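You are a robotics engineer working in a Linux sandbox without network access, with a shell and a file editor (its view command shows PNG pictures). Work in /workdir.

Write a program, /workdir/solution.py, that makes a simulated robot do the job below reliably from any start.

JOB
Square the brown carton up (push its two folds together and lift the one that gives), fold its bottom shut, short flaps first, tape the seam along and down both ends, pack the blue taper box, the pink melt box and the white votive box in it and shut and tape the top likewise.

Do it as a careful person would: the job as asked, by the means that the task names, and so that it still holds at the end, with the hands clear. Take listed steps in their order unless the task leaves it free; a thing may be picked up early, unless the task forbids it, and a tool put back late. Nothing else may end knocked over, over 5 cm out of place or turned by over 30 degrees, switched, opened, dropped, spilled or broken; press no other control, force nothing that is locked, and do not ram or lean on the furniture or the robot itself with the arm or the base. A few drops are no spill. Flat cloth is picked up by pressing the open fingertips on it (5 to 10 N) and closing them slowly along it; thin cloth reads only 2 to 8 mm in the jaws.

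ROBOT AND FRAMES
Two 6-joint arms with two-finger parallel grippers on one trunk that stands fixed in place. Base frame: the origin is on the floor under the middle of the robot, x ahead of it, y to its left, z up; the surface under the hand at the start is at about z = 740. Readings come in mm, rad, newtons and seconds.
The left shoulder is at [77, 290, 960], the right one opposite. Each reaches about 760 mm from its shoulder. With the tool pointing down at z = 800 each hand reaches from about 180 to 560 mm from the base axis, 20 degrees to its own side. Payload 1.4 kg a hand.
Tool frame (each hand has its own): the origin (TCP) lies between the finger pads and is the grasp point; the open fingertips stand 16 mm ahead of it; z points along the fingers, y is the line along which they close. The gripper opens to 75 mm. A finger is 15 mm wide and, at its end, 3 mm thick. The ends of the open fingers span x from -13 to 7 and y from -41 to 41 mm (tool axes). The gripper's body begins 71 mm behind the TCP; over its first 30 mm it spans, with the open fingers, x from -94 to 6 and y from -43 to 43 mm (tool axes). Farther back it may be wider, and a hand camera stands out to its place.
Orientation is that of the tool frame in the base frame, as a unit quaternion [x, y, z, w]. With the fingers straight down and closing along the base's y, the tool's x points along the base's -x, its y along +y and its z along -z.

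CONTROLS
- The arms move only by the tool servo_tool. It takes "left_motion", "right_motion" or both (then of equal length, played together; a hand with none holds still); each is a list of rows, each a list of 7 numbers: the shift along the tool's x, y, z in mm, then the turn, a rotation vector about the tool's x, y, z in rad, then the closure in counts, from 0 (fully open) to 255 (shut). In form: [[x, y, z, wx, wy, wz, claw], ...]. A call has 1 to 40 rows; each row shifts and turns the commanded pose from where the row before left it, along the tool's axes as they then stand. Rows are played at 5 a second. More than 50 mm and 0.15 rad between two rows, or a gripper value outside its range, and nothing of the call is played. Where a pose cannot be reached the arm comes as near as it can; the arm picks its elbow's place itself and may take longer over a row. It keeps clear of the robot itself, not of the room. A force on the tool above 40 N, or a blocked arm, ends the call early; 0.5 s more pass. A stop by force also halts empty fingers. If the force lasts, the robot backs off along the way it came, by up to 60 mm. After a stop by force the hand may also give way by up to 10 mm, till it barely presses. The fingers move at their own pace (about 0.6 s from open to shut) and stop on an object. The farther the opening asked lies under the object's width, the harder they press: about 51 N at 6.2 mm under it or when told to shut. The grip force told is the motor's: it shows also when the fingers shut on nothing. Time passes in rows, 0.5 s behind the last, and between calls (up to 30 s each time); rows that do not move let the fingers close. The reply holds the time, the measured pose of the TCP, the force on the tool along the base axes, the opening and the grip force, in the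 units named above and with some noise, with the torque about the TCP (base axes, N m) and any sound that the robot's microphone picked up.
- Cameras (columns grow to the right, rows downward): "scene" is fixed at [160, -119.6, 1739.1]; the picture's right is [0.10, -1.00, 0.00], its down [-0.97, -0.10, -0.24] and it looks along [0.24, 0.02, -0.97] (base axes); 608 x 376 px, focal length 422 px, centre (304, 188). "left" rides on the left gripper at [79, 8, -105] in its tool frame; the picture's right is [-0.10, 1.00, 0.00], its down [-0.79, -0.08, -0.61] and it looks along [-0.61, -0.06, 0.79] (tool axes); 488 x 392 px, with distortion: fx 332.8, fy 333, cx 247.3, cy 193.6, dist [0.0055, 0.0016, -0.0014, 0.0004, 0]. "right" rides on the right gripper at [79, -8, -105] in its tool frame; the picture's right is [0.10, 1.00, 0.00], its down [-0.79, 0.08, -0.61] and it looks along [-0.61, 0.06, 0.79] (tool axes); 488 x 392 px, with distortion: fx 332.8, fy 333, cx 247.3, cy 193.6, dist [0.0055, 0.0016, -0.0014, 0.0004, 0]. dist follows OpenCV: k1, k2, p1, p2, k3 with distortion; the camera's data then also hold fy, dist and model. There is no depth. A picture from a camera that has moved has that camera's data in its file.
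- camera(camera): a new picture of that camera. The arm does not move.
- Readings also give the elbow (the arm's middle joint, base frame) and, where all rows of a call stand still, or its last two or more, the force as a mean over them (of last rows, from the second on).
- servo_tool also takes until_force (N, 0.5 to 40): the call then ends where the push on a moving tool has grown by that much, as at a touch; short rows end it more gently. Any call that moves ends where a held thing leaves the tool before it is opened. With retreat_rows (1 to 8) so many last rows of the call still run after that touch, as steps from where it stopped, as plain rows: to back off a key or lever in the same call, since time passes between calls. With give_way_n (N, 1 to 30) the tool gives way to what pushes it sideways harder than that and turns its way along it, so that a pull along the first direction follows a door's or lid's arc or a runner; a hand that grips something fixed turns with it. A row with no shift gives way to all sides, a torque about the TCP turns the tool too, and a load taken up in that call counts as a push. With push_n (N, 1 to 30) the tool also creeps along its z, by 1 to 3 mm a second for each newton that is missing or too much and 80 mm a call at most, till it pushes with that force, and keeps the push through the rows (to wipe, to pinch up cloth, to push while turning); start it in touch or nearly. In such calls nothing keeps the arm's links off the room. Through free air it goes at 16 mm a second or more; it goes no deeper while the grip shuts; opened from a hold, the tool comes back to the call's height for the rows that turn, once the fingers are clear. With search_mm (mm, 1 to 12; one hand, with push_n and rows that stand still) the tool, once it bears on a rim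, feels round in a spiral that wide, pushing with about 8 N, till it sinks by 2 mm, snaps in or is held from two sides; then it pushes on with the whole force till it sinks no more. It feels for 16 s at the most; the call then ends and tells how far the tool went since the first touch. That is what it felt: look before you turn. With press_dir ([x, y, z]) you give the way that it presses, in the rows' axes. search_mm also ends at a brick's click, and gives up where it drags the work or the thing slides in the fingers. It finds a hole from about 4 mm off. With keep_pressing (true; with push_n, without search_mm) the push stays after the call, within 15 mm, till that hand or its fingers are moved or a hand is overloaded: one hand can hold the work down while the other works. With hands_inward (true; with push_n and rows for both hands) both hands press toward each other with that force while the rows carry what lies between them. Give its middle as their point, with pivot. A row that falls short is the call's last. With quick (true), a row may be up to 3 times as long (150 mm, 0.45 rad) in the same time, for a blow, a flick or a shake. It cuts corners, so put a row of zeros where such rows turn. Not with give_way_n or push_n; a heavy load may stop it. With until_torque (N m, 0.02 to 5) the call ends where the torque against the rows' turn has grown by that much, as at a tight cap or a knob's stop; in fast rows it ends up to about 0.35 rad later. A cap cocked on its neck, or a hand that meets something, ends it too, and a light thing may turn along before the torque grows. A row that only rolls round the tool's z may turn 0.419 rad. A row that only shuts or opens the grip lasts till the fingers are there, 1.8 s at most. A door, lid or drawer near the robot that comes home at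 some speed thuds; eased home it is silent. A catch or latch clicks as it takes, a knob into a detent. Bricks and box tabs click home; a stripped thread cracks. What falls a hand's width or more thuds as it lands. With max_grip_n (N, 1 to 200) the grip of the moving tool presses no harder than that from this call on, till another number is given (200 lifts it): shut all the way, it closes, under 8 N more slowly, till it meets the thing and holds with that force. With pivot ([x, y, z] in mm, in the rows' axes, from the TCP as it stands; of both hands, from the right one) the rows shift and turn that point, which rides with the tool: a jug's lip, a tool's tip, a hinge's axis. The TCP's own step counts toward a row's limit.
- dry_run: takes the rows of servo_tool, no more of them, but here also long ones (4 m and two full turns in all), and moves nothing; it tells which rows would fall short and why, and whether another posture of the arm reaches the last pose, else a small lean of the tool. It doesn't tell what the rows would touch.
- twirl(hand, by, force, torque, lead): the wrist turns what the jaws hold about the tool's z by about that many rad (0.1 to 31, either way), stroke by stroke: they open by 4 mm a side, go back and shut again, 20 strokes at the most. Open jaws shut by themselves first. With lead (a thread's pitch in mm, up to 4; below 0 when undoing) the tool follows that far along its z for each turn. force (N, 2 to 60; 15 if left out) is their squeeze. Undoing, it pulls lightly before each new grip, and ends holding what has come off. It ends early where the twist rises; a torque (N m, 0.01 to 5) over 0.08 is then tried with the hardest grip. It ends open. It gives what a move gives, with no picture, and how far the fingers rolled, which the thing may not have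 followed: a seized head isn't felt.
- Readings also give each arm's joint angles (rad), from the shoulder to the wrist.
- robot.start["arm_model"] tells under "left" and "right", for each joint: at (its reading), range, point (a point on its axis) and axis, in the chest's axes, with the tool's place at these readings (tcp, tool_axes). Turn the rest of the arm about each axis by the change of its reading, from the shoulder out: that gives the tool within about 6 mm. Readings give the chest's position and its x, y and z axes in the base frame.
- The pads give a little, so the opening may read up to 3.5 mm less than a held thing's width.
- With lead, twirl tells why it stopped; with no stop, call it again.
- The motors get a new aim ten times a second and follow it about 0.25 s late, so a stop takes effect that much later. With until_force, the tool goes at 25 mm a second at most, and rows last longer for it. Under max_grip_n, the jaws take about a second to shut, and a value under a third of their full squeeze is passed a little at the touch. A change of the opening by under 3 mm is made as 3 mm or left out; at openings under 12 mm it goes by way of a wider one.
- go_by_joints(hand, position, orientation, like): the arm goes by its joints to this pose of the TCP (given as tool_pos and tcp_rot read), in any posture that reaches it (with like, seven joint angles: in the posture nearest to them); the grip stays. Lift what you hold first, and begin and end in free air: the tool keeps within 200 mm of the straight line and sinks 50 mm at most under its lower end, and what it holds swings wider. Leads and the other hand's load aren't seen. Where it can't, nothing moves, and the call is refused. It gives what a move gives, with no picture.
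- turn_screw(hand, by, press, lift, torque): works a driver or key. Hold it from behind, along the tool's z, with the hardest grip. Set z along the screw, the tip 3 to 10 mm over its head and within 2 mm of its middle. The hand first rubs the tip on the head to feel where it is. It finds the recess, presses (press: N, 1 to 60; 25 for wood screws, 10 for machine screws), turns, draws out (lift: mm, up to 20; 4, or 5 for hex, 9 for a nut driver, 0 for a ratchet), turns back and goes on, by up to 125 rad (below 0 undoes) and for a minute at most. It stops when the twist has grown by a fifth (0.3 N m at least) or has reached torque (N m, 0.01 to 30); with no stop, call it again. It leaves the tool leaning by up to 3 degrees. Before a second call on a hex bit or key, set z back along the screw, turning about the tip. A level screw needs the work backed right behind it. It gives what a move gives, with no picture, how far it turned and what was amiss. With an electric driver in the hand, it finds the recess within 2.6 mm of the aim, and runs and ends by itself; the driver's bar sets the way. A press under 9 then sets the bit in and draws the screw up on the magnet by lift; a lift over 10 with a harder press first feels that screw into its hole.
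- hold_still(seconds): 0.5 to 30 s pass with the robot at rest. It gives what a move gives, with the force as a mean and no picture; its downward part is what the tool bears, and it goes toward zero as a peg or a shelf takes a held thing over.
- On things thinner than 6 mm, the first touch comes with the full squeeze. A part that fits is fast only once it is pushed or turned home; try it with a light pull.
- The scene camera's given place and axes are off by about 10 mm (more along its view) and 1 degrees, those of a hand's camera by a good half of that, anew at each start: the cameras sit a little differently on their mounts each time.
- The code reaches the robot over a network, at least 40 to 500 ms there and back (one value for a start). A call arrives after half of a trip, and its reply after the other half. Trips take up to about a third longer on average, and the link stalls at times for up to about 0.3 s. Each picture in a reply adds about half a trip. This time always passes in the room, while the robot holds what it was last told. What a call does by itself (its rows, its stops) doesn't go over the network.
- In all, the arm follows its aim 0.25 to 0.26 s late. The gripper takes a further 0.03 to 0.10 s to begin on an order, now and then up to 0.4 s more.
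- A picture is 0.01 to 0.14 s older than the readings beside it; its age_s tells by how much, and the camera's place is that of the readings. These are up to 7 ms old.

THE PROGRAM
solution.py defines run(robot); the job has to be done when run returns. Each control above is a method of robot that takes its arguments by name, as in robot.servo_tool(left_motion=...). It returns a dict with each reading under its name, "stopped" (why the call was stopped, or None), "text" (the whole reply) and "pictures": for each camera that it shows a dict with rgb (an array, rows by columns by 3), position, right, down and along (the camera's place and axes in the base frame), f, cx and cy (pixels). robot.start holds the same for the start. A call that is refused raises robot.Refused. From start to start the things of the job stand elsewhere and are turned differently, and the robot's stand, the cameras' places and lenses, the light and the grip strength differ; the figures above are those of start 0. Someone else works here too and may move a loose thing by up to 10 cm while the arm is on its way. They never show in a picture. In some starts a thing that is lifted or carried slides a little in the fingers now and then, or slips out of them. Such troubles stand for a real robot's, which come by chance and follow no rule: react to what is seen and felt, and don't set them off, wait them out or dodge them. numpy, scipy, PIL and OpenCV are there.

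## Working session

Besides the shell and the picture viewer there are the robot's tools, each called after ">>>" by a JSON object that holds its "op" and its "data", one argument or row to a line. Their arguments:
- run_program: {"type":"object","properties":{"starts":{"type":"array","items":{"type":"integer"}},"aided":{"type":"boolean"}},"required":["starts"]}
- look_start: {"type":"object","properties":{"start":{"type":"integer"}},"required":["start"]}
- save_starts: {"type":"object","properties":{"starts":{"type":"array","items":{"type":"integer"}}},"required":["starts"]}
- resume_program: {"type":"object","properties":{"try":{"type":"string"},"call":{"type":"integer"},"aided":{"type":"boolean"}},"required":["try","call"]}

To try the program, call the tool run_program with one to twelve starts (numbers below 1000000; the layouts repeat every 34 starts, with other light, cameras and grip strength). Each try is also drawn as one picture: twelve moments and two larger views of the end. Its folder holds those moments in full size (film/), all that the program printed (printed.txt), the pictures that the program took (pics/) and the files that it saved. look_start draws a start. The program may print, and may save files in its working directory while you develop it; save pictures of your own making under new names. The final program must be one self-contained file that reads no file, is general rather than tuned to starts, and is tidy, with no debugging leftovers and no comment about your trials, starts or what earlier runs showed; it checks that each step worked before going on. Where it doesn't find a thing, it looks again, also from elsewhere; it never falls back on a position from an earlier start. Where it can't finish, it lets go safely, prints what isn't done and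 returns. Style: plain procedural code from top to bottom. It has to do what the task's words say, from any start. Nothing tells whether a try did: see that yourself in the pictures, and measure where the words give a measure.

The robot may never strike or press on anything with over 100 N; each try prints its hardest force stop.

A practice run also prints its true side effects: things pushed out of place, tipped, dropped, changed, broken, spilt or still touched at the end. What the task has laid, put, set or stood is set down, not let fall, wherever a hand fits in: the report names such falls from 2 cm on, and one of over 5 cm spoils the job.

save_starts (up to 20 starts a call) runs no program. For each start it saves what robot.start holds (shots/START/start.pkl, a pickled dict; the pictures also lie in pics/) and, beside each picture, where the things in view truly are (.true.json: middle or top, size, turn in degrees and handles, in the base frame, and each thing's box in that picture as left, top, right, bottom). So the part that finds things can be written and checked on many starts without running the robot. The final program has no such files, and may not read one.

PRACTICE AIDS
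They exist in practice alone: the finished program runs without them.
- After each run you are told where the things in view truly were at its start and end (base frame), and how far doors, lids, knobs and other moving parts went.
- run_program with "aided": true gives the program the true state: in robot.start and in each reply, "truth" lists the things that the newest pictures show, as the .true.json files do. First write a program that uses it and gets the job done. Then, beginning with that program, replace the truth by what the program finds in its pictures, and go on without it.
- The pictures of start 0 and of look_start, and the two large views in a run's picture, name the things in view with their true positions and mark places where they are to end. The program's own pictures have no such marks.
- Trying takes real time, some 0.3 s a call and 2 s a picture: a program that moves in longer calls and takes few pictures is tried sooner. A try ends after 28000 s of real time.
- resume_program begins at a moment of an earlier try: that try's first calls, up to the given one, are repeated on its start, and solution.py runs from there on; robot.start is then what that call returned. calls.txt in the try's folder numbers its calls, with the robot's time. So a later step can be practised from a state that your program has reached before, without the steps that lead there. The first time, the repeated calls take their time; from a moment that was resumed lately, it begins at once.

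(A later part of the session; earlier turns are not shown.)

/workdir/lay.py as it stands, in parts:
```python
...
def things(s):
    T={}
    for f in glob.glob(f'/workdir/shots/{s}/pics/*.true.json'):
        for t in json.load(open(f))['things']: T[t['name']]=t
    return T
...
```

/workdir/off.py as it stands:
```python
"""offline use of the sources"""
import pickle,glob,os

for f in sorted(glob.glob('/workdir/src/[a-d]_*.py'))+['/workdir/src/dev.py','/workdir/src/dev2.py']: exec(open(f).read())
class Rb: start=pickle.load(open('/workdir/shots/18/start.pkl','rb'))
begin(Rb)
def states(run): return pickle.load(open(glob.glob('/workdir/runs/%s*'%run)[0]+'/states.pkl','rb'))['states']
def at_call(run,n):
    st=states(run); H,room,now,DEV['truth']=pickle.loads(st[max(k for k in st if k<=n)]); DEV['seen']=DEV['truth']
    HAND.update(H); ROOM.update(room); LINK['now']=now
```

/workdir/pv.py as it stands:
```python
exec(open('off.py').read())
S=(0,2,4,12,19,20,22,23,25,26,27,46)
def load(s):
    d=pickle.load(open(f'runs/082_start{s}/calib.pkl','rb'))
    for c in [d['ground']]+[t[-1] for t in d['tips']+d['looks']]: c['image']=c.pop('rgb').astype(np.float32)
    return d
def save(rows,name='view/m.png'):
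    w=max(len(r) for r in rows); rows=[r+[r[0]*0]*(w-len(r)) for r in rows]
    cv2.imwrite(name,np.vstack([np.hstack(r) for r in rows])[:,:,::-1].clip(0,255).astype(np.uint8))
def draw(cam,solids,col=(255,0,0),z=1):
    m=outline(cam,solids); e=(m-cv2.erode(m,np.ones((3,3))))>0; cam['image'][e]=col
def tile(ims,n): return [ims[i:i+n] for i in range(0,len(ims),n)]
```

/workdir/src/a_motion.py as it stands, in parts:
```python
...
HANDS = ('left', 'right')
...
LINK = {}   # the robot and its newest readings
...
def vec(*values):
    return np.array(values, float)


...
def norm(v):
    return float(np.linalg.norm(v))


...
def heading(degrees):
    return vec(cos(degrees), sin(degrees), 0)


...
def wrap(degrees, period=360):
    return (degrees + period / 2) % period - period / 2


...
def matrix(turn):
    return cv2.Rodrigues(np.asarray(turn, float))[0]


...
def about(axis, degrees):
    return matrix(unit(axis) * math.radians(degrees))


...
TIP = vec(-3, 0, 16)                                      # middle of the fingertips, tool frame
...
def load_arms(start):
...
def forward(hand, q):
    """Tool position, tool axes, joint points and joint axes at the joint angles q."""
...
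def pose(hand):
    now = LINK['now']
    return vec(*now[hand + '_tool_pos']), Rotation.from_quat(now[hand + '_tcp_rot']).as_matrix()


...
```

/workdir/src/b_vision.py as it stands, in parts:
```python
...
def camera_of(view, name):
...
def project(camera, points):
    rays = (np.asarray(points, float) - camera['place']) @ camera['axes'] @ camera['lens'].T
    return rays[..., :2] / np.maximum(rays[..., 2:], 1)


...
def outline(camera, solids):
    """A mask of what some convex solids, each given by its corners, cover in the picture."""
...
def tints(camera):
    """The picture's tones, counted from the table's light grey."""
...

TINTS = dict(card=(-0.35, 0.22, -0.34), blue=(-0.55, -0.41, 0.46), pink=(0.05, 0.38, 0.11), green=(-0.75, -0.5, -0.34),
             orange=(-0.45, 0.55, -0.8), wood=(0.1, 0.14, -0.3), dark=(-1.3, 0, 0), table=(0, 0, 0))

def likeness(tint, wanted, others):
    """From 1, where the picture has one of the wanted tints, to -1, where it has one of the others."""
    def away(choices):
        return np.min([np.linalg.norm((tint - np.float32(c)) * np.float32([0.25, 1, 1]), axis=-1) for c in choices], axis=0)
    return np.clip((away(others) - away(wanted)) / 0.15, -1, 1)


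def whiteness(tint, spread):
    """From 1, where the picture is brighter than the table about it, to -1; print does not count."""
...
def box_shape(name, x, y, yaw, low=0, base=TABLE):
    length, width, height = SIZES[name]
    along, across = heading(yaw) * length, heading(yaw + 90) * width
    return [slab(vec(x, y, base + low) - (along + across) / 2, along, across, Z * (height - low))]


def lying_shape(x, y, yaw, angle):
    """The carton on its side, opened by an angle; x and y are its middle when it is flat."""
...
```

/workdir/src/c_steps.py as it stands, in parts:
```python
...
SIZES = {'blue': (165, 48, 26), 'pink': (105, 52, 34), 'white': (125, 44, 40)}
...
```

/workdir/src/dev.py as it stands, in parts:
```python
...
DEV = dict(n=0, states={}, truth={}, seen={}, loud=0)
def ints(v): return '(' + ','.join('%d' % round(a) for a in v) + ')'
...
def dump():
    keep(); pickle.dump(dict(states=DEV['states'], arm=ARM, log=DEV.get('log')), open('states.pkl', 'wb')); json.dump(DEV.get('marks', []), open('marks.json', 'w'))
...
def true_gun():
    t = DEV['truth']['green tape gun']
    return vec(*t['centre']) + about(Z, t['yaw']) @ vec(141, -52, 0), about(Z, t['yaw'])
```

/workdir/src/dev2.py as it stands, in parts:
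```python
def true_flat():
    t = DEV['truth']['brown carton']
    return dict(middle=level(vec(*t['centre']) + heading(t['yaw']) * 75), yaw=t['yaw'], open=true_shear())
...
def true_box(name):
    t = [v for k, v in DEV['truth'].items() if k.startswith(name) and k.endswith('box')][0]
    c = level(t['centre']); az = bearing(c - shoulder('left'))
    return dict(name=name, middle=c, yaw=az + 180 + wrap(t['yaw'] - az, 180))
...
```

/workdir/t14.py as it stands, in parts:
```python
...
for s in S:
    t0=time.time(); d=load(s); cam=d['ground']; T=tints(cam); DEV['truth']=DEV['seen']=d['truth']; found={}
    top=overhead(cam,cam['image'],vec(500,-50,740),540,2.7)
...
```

View /workdir/view/m.png

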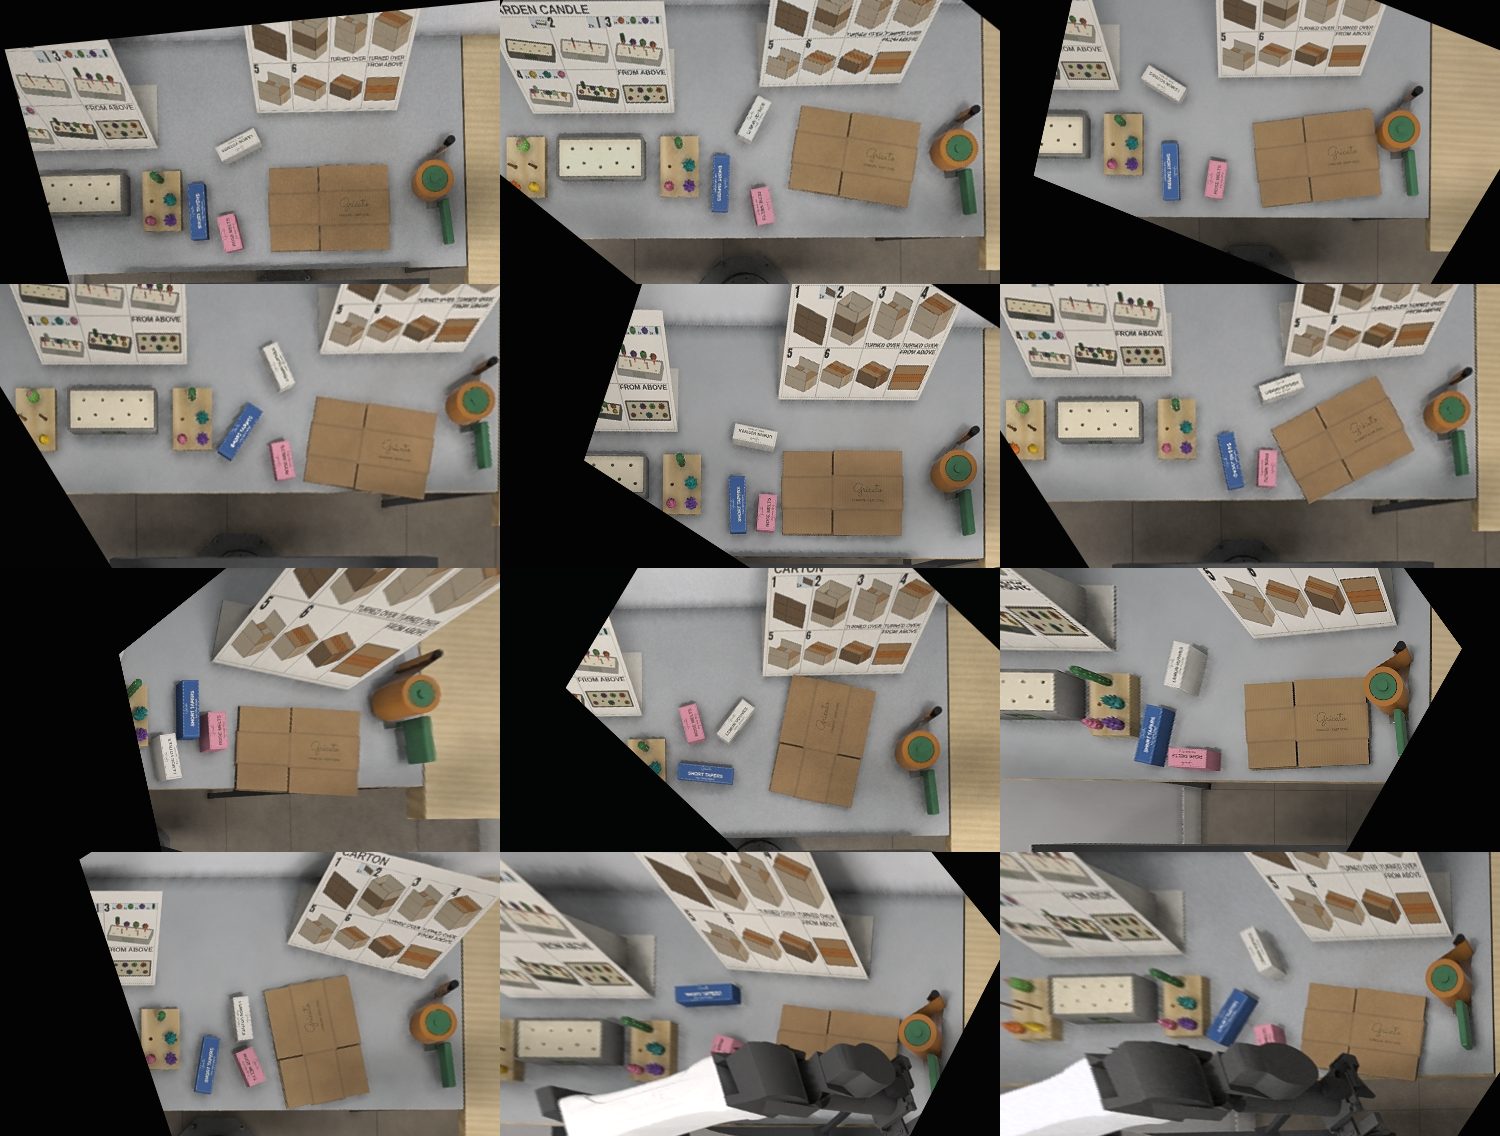

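```bash
cd /workdir && cat lay.py | head -12; python - <<'EOF'
exec(open('pv.py').read())
for s in S:
    d=load(s); print(s,[k for k in ('brown carton','green tape gun') if k in d['truth']],[k for k in ('brown carton','green tape gun') if k in d['truth2']], [k[13:] for k in d['truth2'] if k.startswith('brown carton ')][:3])
print(d['truth']['green tape gun']); print([v for k,v in d['truth'].items() if 'back wall' in k or 'left wall' in k])
EOF
```

```text
import json,glob,numpy as np
def things(s):
    T={}
    for f in glob.glob(f'/workdir/shots/{s}/pics/*.true.json'):
        for t in json.load(open(f))['things']: T[t['name']]=t
    return T
REF={'purple wax rosette':(348,286),'teal wax rosette':(408,286),'pink wax bloom':(348,344),'plant board':(408,315),'green tape gun':(412,-493),'carton leaflet':(767,-180),'tall wax cactus':(468,315)}
def shift(T):
    for k,v in REF.items():
        if k in T: return np.array(T[k]['centre'][:2])-v
if __name__=='__main__':
  for s in range(34):
0 ['brown carton', 'green tape gun'] ['brown carton', 'green tape gun'] ['inside', 'left bottom flap', 'front bottom flap']
2 [] ['brown carton', 'green tape gun'] ['inside', 'front bottom flap', 'left bottom flap']
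4 ['brown carton'] ['brown carton', 'green tape gun'] ['inside', 'left bottom flap', 'front bottom flap']
12 ['brown carton'] ['brown carton', 'green tape gun'] ['inside', 'left bottom flap', 'front bottom flap']
19 ['green tape gun'] ['brown carton', 'green tape gun'] ['inside', 'back bottom flap', 'back wall']
20 ['brown carton'] ['brown carton', 'green tape gun'] ['inside', 'left bottom flap', 'front bottom flap']
22 ['brown carton'] ['brown carton', 'green tape gun'] ['inside', 'back bottom flap', 'front bottom flap']
23 ['brown carton', 'green tape gun'] ['brown carton', 'green tape gun'] ['inside', 'left bottom flap', 'left wall']
25 ['brown carton'] ['brown carton', 'green tape gun'] ['inside', 'left bottom flap', 'front bottom flap']
26 ['brown carton', 'green tape gun'] ['brown carton', 'green tape gun'] ['inside', 'left wall', 'left top flap']
27 ['brown carton', 'green tape gun'] ['brown carton', 'green tape gun'] ['inside', 'left bottom flap', 'front bottom flap']
46 [] ['brown carton', 'green tape gun'] ['inside', 'front bottom flap', 'left bottom flap']Traceback (most recent call last):
  File "<stdin>", line 4, in <module>
KeyError: 'green tape gun'
```

```bash
cd /workdir && sed -i "s/DEV\['seen'\]=d\['truth'\]/DEV['seen']={**d['truth2'],**d['truth']}/" t14.py && python t14.py
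```

```text
0 2s f(-4,-6,2)(72,100) g(8,-1,2)(32,100) b(-12,-6,2)(49,100) p(-8,-7,2)(93,100) w(-11,-4,1)(81,100)
2 2s f(-7,-7,1)(48,99) g(-1,-6,1)(36,100) b(-8,-4,0)(52,100) p(-8,-5,0)(92,99) w(-9,-5,0)(76,100)
4 1s f(2,5,-1)(63,96) g(7,3,-1)(49,100) b(5,10,0)(49,100) p(5,8,-1)(97,100) w(8,10,0)(89,100)
12 2s f(31,0,0)(64,81) g(40,-10,-3)(25,100) b(32,6,0)(52,100) p(31,3,0)(94,97) w(36,2,0)(81,98)
19 2s f(-16,-12,0)(73,100) g(-12,-12,-2)(31,100) b(-14,-11,0)(57,100) p(-14,-11,0)(94,100) w(-16,-13,-1)(82,100)
20 1s f(8,7,1)(61,96) g(16,14,0)(21,100) b(5,6,0)(51,100) p(8,6,0)(91,99) w(4,7,1)(73,100)
22 2s f(-6,9,1)(58,86) g(-3,37,4)(22,99) b(-7,12,1)(60,100) p(-7,11,1)(81,100) w(-8,8,1)(91,100)
23 1s f(-3,-4,0)(77,100) g(8,-14,-4)(36,99) b(-10,-7,0)(46,100) p(-10,-5,1)(95,100) w(-10,-3,1)(82,100)
25 2s f(15,8,0)(59,93) g(27,7,2)(46,70) b(20,19,0)(71,100) p(18,17,1)(94,99) w(22,17,0)(84,100)
26 1s f(-18,5,-1)(73,98) g(-12,5,0)(36,100) b(-20,5,1)(52,100) p(-18,3,0)(93,100) w(-20,5,1)(83,100)
27 2s f(56,-17,-17)(-17,93) g(-1,4,1)(24,68) b(-12,5,-1)(53,100) p(18,7,90)(-5,98) w(501,-26,-59)(81,43)
46 2s f(-19,10,1)(52,84) g(-1,12,0)(30,88) b(-25,10,1)(56,100) p(8,26,70)(5,98) w(-26,16,2)(79,99)
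```

View /workdir/view/m.png

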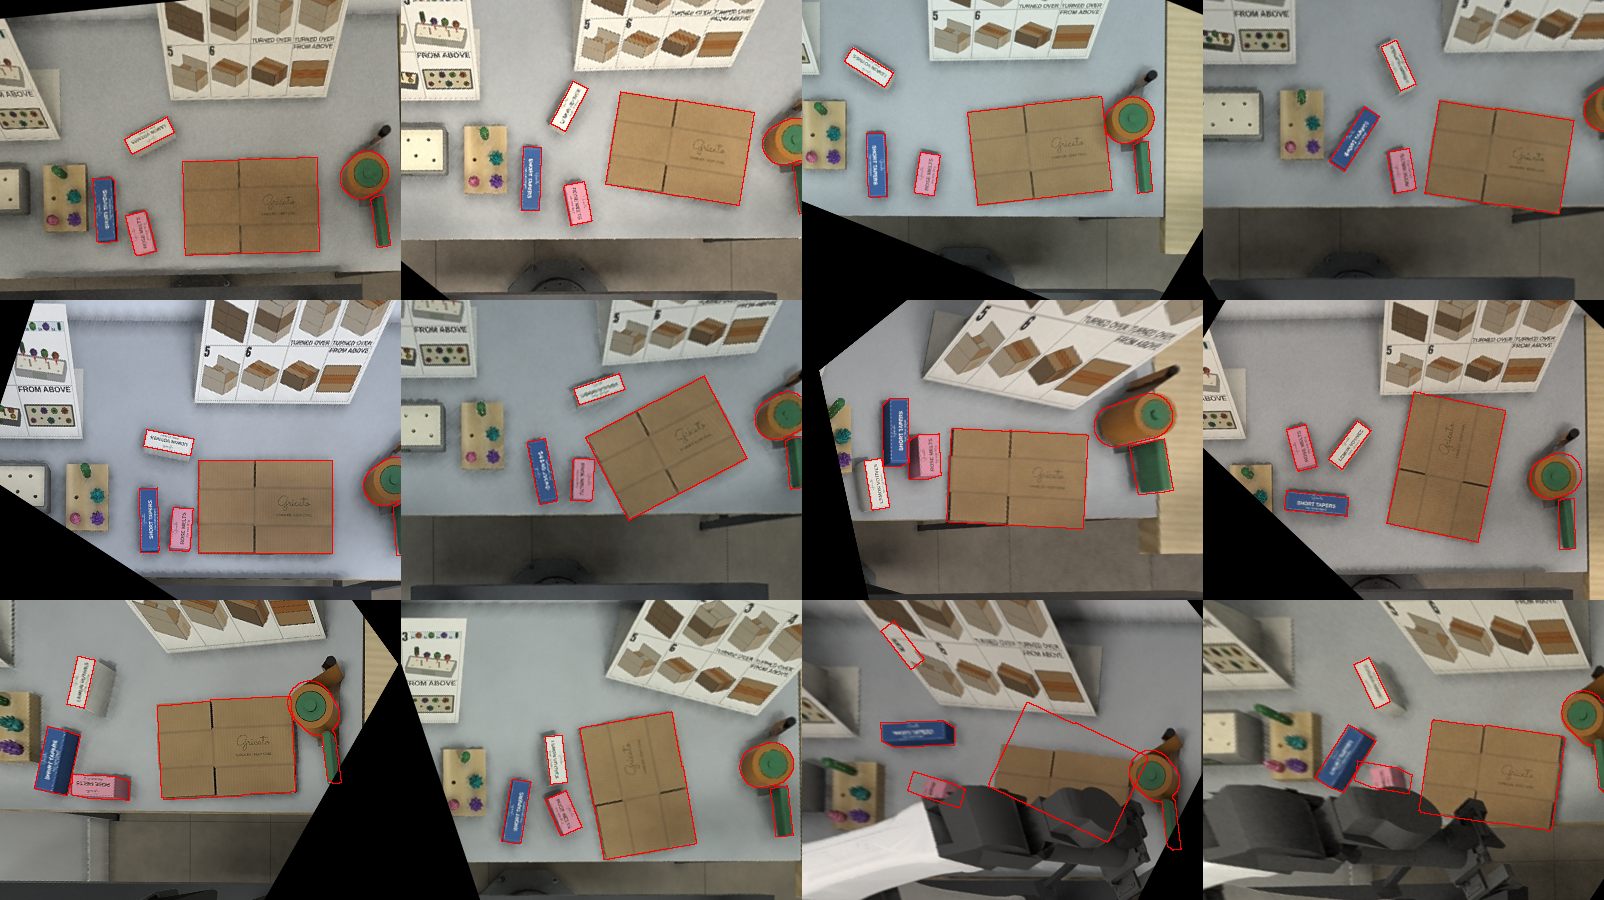

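```bash
cd /workdir && cat > t15.py <<'EOF'
exec(open('pv.py').read())
F=pickle.load(open('view/found.pkl','rb')); ims=[]
np.set_printoptions(precision=2)
for s in S[:10]:
    d=load(s); cam=d['ground']; T=tints(cam); g=F[s]['gun'][0]; a,c=heading(g[2]),heading(g[2]+90)
    def at(P): u=project(cam,np.array(P)).round().astype(int); return np.median(T[u[:,1].clip(0,375),u[:,0].clip(0,607)],axis=0)
    top=vec(g[0],g[1],793)
    f=F[s]['flat'][0]
    print(s,'orange',at([top+heading(t)*45 for t in range(0,360,20)]),'hub',at([top+heading(t)*22 for t in range(0,360,20)]),'handle',at([top-Z*12-c*27-a*u for u in range(80,180,10)]),'card',at([vec(f[0],f[1],750)+heading(t)*60 for t in range(0,360,20)]))
for s in S:
    d=load(s); cam=d['looks'][2][-1]; DEV['truth']=d['truth2']; g=true_gun(); r=g[0]+g[1]@vec(-109,62,0)
    ims.append(cam['image'][::1,::1][20:380,60:420])
save(tile(ims[:8],4))
EOF
python t15.py
```

```text
0 orange [-0.47  0.43 -0.7 ] hub [-0.7  -0.47 -0.33] handle [-0.8  -0.45 -0.33] card [-0.41  0.23 -0.34]
2 orange [-0.39  0.4  -0.73] hub [-0.6  -0.5  -0.34] handle [-0.73 -0.46 -0.32] card [-0.27  0.21 -0.33]
4 orange [-0.43  0.42 -0.76] hub [-0.63 -0.5  -0.33] handle [-0.55 -0.5  -0.33] card [-0.29  0.22 -0.32]
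12 orange [-0.4   0.37 -0.58] hub [-0.63 -0.49 -0.33] handle [-0.55 -0.45 -0.31] card [-0.29  0.22 -0.32]
19 orange [-0.54  0.4  -0.62] hub [-0.76 -0.48 -0.31] handle [-0.8  -0.47 -0.31] card [-0.45  0.22 -0.31]
20 orange [-0.42  0.39 -0.62] hub [-0.64 -0.5  -0.34] handle [-0.57 -0.45 -0.31] card [-0.29  0.22 -0.32]
22 orange [-0.57  0.38 -0.6 ] hub [-0.59 -0.43 -0.31] handle [-0.59 -0.42 -0.28] card [-0.3   0.21 -0.32]
23 orange [-0.53  0.21 -0.46] hub [-0.71 -0.47 -0.34] handle [-0.75 -0.46 -0.32] card [-0.39  0.23 -0.33]
25 orange [-0.4   0.39 -0.64] hub [-0.6  -0.48 -0.33] handle [-0.57 -0.49 -0.33] card [-0.3   0.21 -0.33]
26 orange [-0.46  0.41 -0.76] hub [-0.67 -0.52 -0.35] handle [-0.81 -0.47 -0.32] card [-0.37  0.21 -0.33]
```

View /workdir/view/m.png

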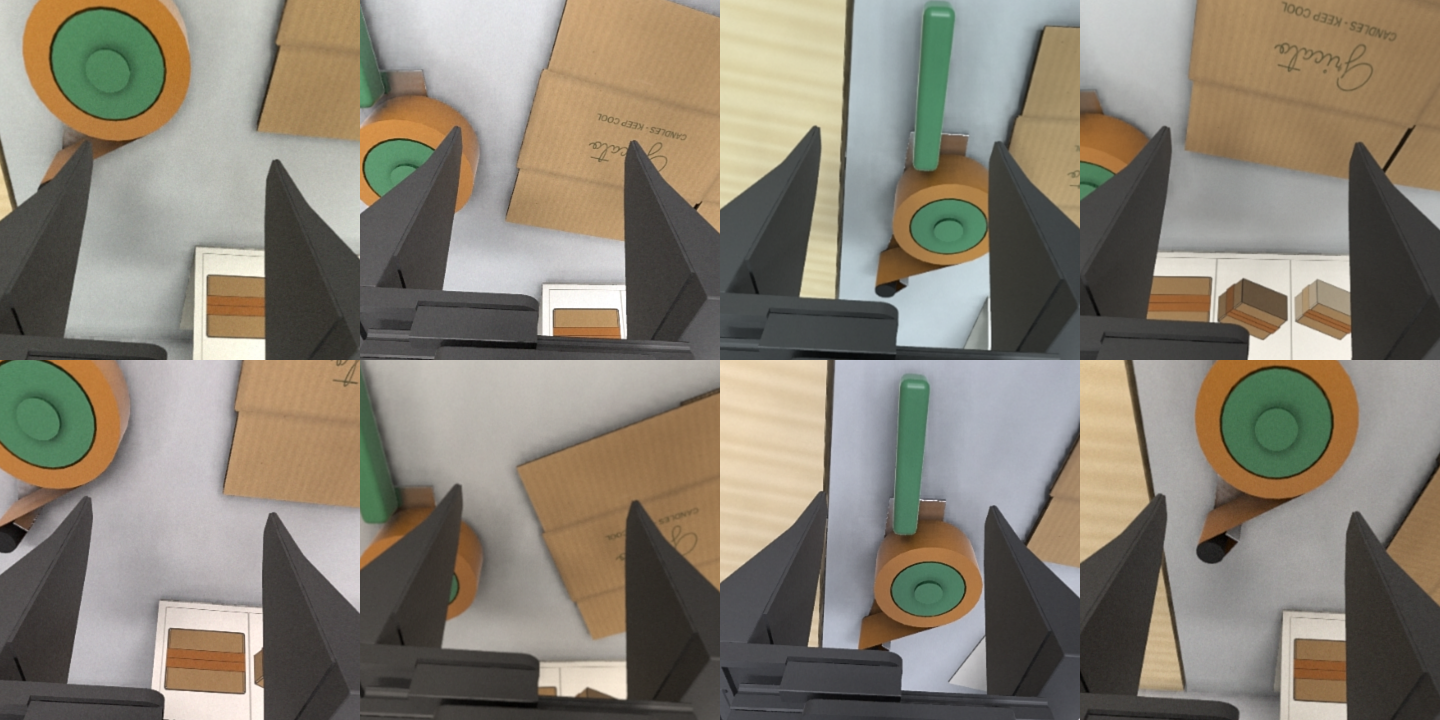

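```bash
cd /workdir && sed -i "s/green=(-0.75, -0.5, -0.34)/green=(-0.65, -0.47, -0.33)/; s/orange=(-0.45, 0.55, -0.8)/orange=(-0.45, 0.41, -0.72)/; s/card=(-0.35, 0.22, -0.34)/card=(-0.4, 0.22, -0.33)/" src/b_vision.py && cat > t16.py <<'EOF'
exec(open('pv.py').read())
F=pickle.load(open('view/found.pkl','rb')); res=pickle.load(open('view/tips.pkl','rb')); out={}
for s in S:
    if s in (27,): continue
    d=load(s); cam=d['ground']; P=[];U=[]
    for k,(at,q,tr) in F[s].items():
        if k=='gun' or q[0]<0.4: continue
        sh=(lambda a: lying_shape(*a[:3],2)[1]) if k=='flat' else (lambda a: box_shape(k,*a[:3])[0])
        t=vec(*tr[:3]); t[2]=at[2]+wrap(t[2]-at[2],180)
        P+=list(sh(t)[1::2]); U+=list(project(cam,sh(at)[1::2]))
    P=np.array(P);U=np.array(U); sc=np.linalg.norm(P-cam['place'],axis=1)[:,None]/cam['lens'][0,0]
    mv=lambda c: dict(cam,place=cam['place']+cam['axes']@c[:3],axes=cam['axes']@matrix(c[3:]/1000))
    r=least_squares(lambda c: np.r_[((project(mv(c),P)-U)*sc).ravel()/1.5,c/(7,7,12,14,14,12)],np.zeros(6))
    C=mv(r.x); out[s]=(P,U,{k:C[k] for k in('place','axes','lens')})
    e=[(x[0][0],(x[2]-project(C,x[1]))*norm(x[1]-C['place'])/C['lens'][0,0]@C['axes'][:2,:2].T) for x in res[s] if x[3]>0.55]
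    print(s,ints(r.x),'rms %.1f'%(1.5*r.fun[:-6].std()),' '.join(h+ints(v) for h,v in e))
pickle.dump(out,open('view/truecam.pkl','wb'))
EOF
python t16.py
```

```text
0 (-4,4,0,9,-1,22) rms 0.8 l(-6,-1) l(-4,0) l(-3,4) l(-2,-3) l(-4,2) l(-3,-1) r(-2,-3) r(0,-8) r(1,-8) r(0,-4) r(-1,-6) r(0,-7) r(-3,4)
2 (0,0,2,3,-8,7) rms 0.7 l(3,8) l(7,16) l(7,14) l(2,9) l(7,17) l(0,-2) l(13,7) r(10,-8) r(3,-10) r(-1,-1) r(-10,-14) r(4,-7) r(-3,7)
4 (3,2,8,1,4,-8) rms 1.1 l(-21,3) l(-15,-1) l(-10,1) l(-11,18) l(-11,-2) l(-17,-1) l(-11,-7) r(-5,-1) r(-4,-1) r(-1,1) r(-5,0) r(-2,-1) r(-6,2)
12 (13,7,5,-5,13,-5) rms 1.2 l(-5,3) l(-2,6) l(-2,6) l(-7,1) l(0,0) r(-7,-4) r(-4,-6) r(0,-12) r(-8,1) r(-5,-4) r(-9,-7)
19 (-2,-1,2,5,-14,1) rms 0.5 l(-4,1) l(-8,-7) l(-3,-2) l(0,3) l(-2,-2) l(-5,-5) l(-6,-5) r(-2,-2) r(-1,-4) r(-2,-6) r(-3,0) r(4,2) r(-1,-4) r(-4,3) r(-17,-17)
20 (8,-5,-6,-4,1,8) rms 1.1 l(3,4) l(0,5) l(2,0) l(3,6) l(1,-3) l(3,1) r(12,-8) r(4,-9) r(-2,3) r(10,-6) r(-3,9)
22 (-6,-2,11,5,3,12) rms 0.6 l(-3,-3) l(-3,-3) l(-4,-1) l(-4,-4) l(-3,-3) l(-5,-4) l(-7,-6) l(-8,-6) r(-1,2) r(-2,-1) r(1,1) r(0,3) r(-1,1) r(3,0) r(-5,4) r(-4,1)
23 (-4,-7,-1,-6,-2,14) rms 1.1 l(-7,4) l(-7,-1) l(-4,3) l(-4,6) l(-7,-4) l(-4,3) l(-5,-1) l(-4,-2) r(-2,0) r(-4,-1) r(-1,-2) r(-4,0) r(0,2) r(-4,-5) r(-3,2)
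25 (-6,0,-7,-12,-4,-6) rms 0.9 l(-3,6) l(0,5) l(-6,1) l(1,5) l(-7,4) l(1,4) l(-7,10) r(-3,1) r(-3,2) r(-4,0) r(-21,18) r(-3,2) r(-2,0) r(-3,3) r(0,1)
26 (-6,-2,1,6,-7,2) rms 1.4 l(-3,3) l(-2,6) l(1,6) l(-2,7) l(0,-1) l(1,6) l(-5,-1) l(3,1) r(-3,-8) r(-4,-3) r(-2,-2) r(-1,-7) r(-1,-1) r(-4,-7)
46 (4,-5,-3,-3,15,10) rms 1.0 l(-8,9) l(-2,5) l(-4,6) l(-7,3) l(-2,6) r(-3,7) r(-16,20) r(1,2) r(-4,6) r(-9,6) r(-5,2) r(-8,10) r(-4,5)
```

```bash
cd /workdir && cat > t17.py <<'EOF'
exec(open('pv.py').read())
np.set_printoptions(precision=2)
res=pickle.load(open('view/tips.pkl','rb')); TC=pickle.load(open('view/truecam.pkl','rb'))
def gravity(h,q):
    p,R,pts,ax=forward(h,q)
    ms=[(0.75,p+R@vec(-35,0,-115),6),(0.35,pts[5],5),(0.4,pts[4],4),(1.0,(pts[2]+pts[3]*1.5)/2.5,3),(1.4,(pts[1]+pts[2])/2,2)]
    t=np.zeros(6)
    for m,c,n in ms: t[:n]+=(np.cross(ax,c-pts)@(-Z*9.81*m)/1000)[:n]
    return t
rows=[];idx={s:i for i,s in enumerate(TC)}
N=len(TC); NG=6+6+3
A=[];b=[];tag=[]
for s in TC:
    st=pickle.load(open(f'shots/{s}/start.pkl','rb')); LINK['now']=st; load_arms(st)
    P,U,C=TC[s]; o=NG+idx[s]*18
    def camJ(Pt):
        sc=norm(Pt-C['place'])/C['lens'][0,0]; u=project(C,Pt)
        J=np.array([(project(dict(C,place=C['place']+C['axes']@c[:3],axes=C['axes']@matrix(c[3:]/1000)),Pt)-u)*sc for c in np.eye(6)]).T
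        Jp=np.array([(project(C,Pt+e)-u)*sc for e in np.eye(3)]).T
        return u,sc,J,Jp
    for Pt,Ut in zip(P,U):
        u,sc,J,Jp=camJ(Pt); r=np.zeros((2,NG+18*N)); r[:,o:o+6]=J; A.append(r/2); b.append((Ut-u)*sc/2); tag.append(None)
    for h,tip,ut,m,q in res[s]:
        if m<0.58: continue
        p,R,pts,ax=forward(h,q); u,sc,J,Jp=camJ(tip); Jq=Jp@np.cross(ax,tip-pts).T*math.pi/180; g=gravity(h,q)
        r=np.zeros((2,NG+18*N)); r[:,o:o+6]=J; k=o+6+6*(h=='right'); r[:,k:k+6]=Jq; r[:,:6]=Jq*g; r[:,6:12]=Jq*np.tanh(g/0.05); r[:,12:15]=Jp@R
        A.append(r/1.5); b.append((ut-u)*sc/1.5); tag.append((s,h))
    if s==0: print(np.array([gravity(x[0],x[4]) for x in res[s][:8]]), norm(forward(h,q)[0]+forward(h,q)[1]@TIP-tip))
A=np.array(A);b=np.array(b); T=np.array([t is not None for t in tag])
def solve(prior,show=True):
    w=np.ones(len(A))
    for _ in range(6):
        M=(A*w[:,None,None]).reshape(-1,A.shape[2]); H=M.T@M+np.diag(1/prior**2); x=np.linalg.solve(H,M.T@(b*w[:,None]).ravel())
        e=b-A@x; w=1/np.sqrt(1+(np.linalg.norm(e,axis=1)/3)**4)
    ev=-0.5*(((e*w[:,None])**2).sum()+((x/prior)**2).sum()+np.linalg.slogdet(H)[1]+2*np.log(prior).sum()+9*(1-w*w).sum())
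    print('evid %.0f'%ev,'median err %.1f'%np.median(1.5*np.linalg.norm(e[T],axis=1)),'p90 %.1f'%np.percentile(1.5*np.linalg.norm(e[T],axis=1),90),'comp',x[:6],'back',x[6:12],'tip',x[12:15])
    return x,H
for c,bk,off in ((1e-3,1e-3,1e-3),(1e-3,1e-3,0.7),(2,1e-3,0.7),(1e-3,2,0.7),(2,2,0.3),(2,2,0.5),(2,2,1),(2,2,0.7)):
    print(c,bk,off,end=' '); x,H=solve(np.r_[[c]*6,[bk]*6,[3]*3,np.tile(np.r_[7,7,12,14,14,12,[off]*12],N)])
print(np.sqrt(np.diag(np.linalg.inv(H)))[:33])
print(x[NG:].reshape(N,18)[:,6:])
EOF
python t17.py
```

```text
[[ 0.    4.69  2.64  1.55  0.    0.  ]
 [ 0.   11.4   5.66  0.71 -0.41  0.06]
 [ 0.   11.86  5.43  0.42  0.34 -0.05]
 [ 0.    9.99  5.37  0.66  0.36 -0.  ]
 [ 0.    6.74  4.09  1.24 -0.17 -0.07]
 [ 0.    9.7   4.    1.57 -0.03  0.06]
 [ 0.    2.1   5.97  1.42  0.08 -0.06]
 [ 0.    7.04  2.12  1.48 -0.09 -0.06]] 0.6532126630473637
0.001 0.001 0.001 evid -652 median err 3.2 p90 8.8 comp [ 0.  0.  0.  0. -0.  0.] back [ 0.  0.  0.  0. -0.  0.] tip [ 2.85 -0.46 -3.71]
0.001 0.001 0.7 evid -592 median err 2.1 p90 8.7 comp [0. 0. 0. 0. 0. 0.] back [0. 0. 0. 0. 0. 0.] tip [ 2.12 -0.69 -2.84]
2 0.001 0.7 evid -601 median err 2.0 p90 8.6 comp [0.   0.02 0.05 0.1  0.1  0.83] back [ 0. -0. -0.  0.  0.  0.] tip [ 1.99 -0.66 -2.8 ]
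0.001 2 0.7 evid -593 median err 1.9 p90 8.3 comp [ 0.  0.  0. -0.  0.  0.] back [ 0.   -0.14  0.26  0.01  0.09  3.14] tip [ 2.5  -0.6  -1.84]
2 2 0.3 evid -610 median err 2.2 p90 7.3 comp [ 0.    0.12 -0.01  0.35  0.48  0.19] back [ 0.   -1.57  0.32 -0.04 -0.1   2.63] tip [ 2.39 -0.44 -2.32]
2 2 0.5 evid -602 median err 2.0 p90 7.9 comp [ 0.    0.11 -0.01  0.33  0.41  0.19] back [ 0.   -1.54  0.37 -0.06 -0.03  2.64] tip [ 2.39 -0.53 -2.18]
2 2 1 evid -606 median err 1.6 p90 8.3 comp [ 0.    0.1  -0.01  0.39  0.45  0.23] back [ 0.   -1.47  0.52 -0.24  0.09  2.98] tip [ 2.54 -0.64 -1.69]
2 2 0.7 evid -602 median err 1.8 p90 8.2 comp [ 0.    0.11 -0.01  0.33  0.37  0.21] back [ 0.   -1.49  0.44 -0.13  0.02  2.78] tip [ 2.44 -0.59 -2.01]
[2.   0.03 0.03 0.25 0.88 2.   2.   0.45 0.35 0.34 0.18 0.87 0.28 0.28 0.66 4.65 4.21 1.99 4.21 4.49 1.98 0.21 0.51 0.38 0.5  0.56 0.64 0.19 0.46 0.39 0.61 0.47 0.64]
[[ 0.28 -0.06  0.21 -0.25  0.07  0.26 -0.62 -0.21  0.05  0.34 -0.64 -0.12]
 [-1.18  0.53 -0.32 -0.1   0.36 -0.1  -0.65 -0.13 -0.34  0.29 -0.31 -0.28]
 [ 0.85 -0.02  0.61  0.44 -0.56 -0.12  0.41 -0.4   0.02 -0.01  0.17 -0.16]
 [-0.32 -0.28  0.18  0.3  -0.16 -0.06 -0.21  0.01  0.39  0.05 -0.12 -0.19]
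 [ 0.73 -0.33  0.3  -0.53  0.26 -0.57 -0.17 -0.05 -0.14  0.4  -0.59  0.08]
 [-0.11  0.04 -0.35 -0.08  0.69 -0.05 -0.79 -0.13 -0.17  0.02  0.14 -0.01]
 [ 0.79 -0.22  0.46 -1.16  0.84 -0.65 -0.44  0.86  0.17 -0.7   0.56 -1.06]
 [ 0.31  0.1   0.25 -0.4   0.32 -0.17 -0.02  0.65 -0.26 -0.17  0.25  0.74]
 [ 0.07 -0.63 -0.08 -0.08 -0.53 -0.56 -0.07 -0.   -0.12  0.21 -0.18  0.26]
 [-0.71  0.3  -0.26  0.03 -0.64  0.3  -0.03  0.23 -0.27 -0.36  0.75  0.28]
 [-0.02 -0.41 -0.09  0.54 -0.42  0.88  0.05 -0.05 -0.19 -0.19 -1.21 -0.41]]
```

```bash
cd /workdir && cat > t18.py <<'EOF'
exec(open('pv.py').read())
import lay
np.set_printoptions(precision=1)
def fit(cam,T,p):
    tint=tints(cam); rest=[TINTS[k] for k in ('table','dark','wood')]; parts=[]
    DEV['truth']=DEV['seen']=T; vis=cv2.erode((cv2.blur(tint[...,0],(3,3))>-0.75).astype(np.uint8)|(np.linalg.norm(tint[...,1:],axis=-1)>0.25),np.ones((5,5)))
    if 'brown carton' in T:
        f=true_flat(); parts.append((likeness(tint,[TINTS['card']],rest[:2]+[TINTS['orange'],TINTS['pink']])*vis,lying_shape(*f['middle'][:2],f['yaw'],2)))
    for n in SIZES:
        if any(k.startswith(n) and k.endswith('box') for k in T):
            b=true_box(n); parts.append(((whiteness(tint,201) if n=='white' else likeness(tint,[TINTS[n]],rest+[TINTS['card']]))*vis,box_shape(n,*b['middle'][:2],b['yaw'],39*(n=='white'))))
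    def mv(c):
        R=about(c[3:]+1e-9,norm(c[3:])); return dict(cam,place=p+c[:3]+R@(cam['place']-p),axes=R@cam['axes'])
    def cost(c): return -sum((e*outline(mv(c),s)).sum() for e,s in parts)+ 10*((c[:3]/7)**2).sum()
    from scipy.optimize import minimize
    best=None
    for k in range(3):
        x=np.zeros(6) if best is None else best.x
        best=minimize(cost,x,method='Nelder-Mead',options=dict(initial_simplex=np.vstack([x,x+np.diag([6,6,6,2,2,2])/(1+k)]),xatol=0.1,fatol=5,maxfev=500))
    C=mv(best.x); C['image']=cam['image'].copy()
    for e,s in parts: draw(C,s)
    return best.x,C['image']
ims=[]
for s in S:
    d=load(s); st=pickle.load(open(f'shots/{s}/start.pkl','rb')); T={**lay.things(s),**d['truth2']}; LINK['now']=st; out=str(s)
    for h in HANDS:
        x,im=fit(camera_of(st['pictures'][h],h),T,pose(h)[0]); out+=' %s %s%s'%(h[0],ints(x[:3]),x[3:]); ims.append(im[::2,::2])
    for q,(p,R),cam in d['looks'][:2]:
        x,im=fit(cam,T,p); out+=' L %s%s'%(ints(x[:3]),x[3:]); ims.append(im[::2,::2])
    print(out)
save(tile(ims,8)[:6])
EOF
time python t18.py
```

```text
0 l (-7,-9,-7)[ 1.1 -2.2  1.8] r (0,3,-2)[-1.5  2.8  0.1] L (6,0,-3)[ 0.4 -1.3  1.5] L (-1,-14,-6)[ 2.5 -0.3  2.7]
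2 l (0,0,0)[-4.3 -0.4  0.5] r (-8,1,7)[-0.7  1.8 -0.5] L (-11,3,9)[-1.3  1.9  2.9] L (-8,3,3)[0.8 3.4 3.6]
4 l (10,-1,15)[ 7.  -8.  -0.8] r (-3,10,2)[-4.4 -2.2  2. ] L (1,-4,13)[-4.  -0.9  1.7] L (8,1,-1)[-5.6  0.1  2.1]
12 l (-2,3,0)[-1.4 -1.9  3.7] r (3,6,-1)[ 3.2 -1.2 -0.4] L (0,-3,6)[-0.4  0.1  3.4] L (-8,0,7)[-1.2  0.5  4.2]
19 l (0,0,0)[0. 0. 0.] r (0,0,1)[-1.5  2.   0. ] L (7,4,7)[-1.8 -1.7 -2. ] L (0,-14,3)[ 1.7 -2.4 -1.7]
20 l (4,-2,2)[ 0.8  2.4 -2.1] r (-5,1,7)[-3.5  2.5  0.1] L (-3,9,5)[ 0.3  0.5 -1.6] L (-7,8,3)[ 2.5  1.7 -1.3]
22 l (2,-6,-8)[ 1.6 -1.5  1.2] r (-5,-1,10)[-5.1  1.5  2.8] L (4,4,-2)[-0.4 -1.4  0.6] L (2,-4,-8)[ 0.9 -1.1  1.2]
23 l (9,-5,-2)[-0.3  0.2 -0.1] r (8,1,-5)[-2.   1.2 -0.7] L (8,2,0)[ 0.2 -0.7  0.5] L (9,-6,-7)[-0.7  0.2  0.1]
25 l (-37,15,14)[ 1.3 -4.8  0.8] r (-5,6,8)[-0.6  0.1 -3.3] L (3,0,10)[-1.7 -0.8 -3.1] L (11,10,-2)[-4.3 -3.5  0.7]
26 l (1,0,6)[-2.9  0.   2. ] r (-3,3,4)[-1.5 -2.4 -1.7] L (-3,-2,10)[-0.8  0.1  2.3] L (-3,1,4)[-1.4  1.3  2.9]
27 l (5,4,2)[ 4.6 -1.3 -3.6] r (-1,5,4)[ 2.8 -3.6  1. ] L (2,-6,-5)[ 4.3 -1.6 -1.9] L (4,1,-8)[ 2.3 -3.  -1.8]
46 l (3,0,-4)[-3.6  1.2  6.5] r (-6,10,9)[ 3.  -1.3 -0.3] L (-7,7,6)[ 1.2 -1.5  3.1] L (4,-1,1)[-1.4 -0.8  4.2]
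real	0m35.001s
user	0m34.746s
sys	0m0.504s
```

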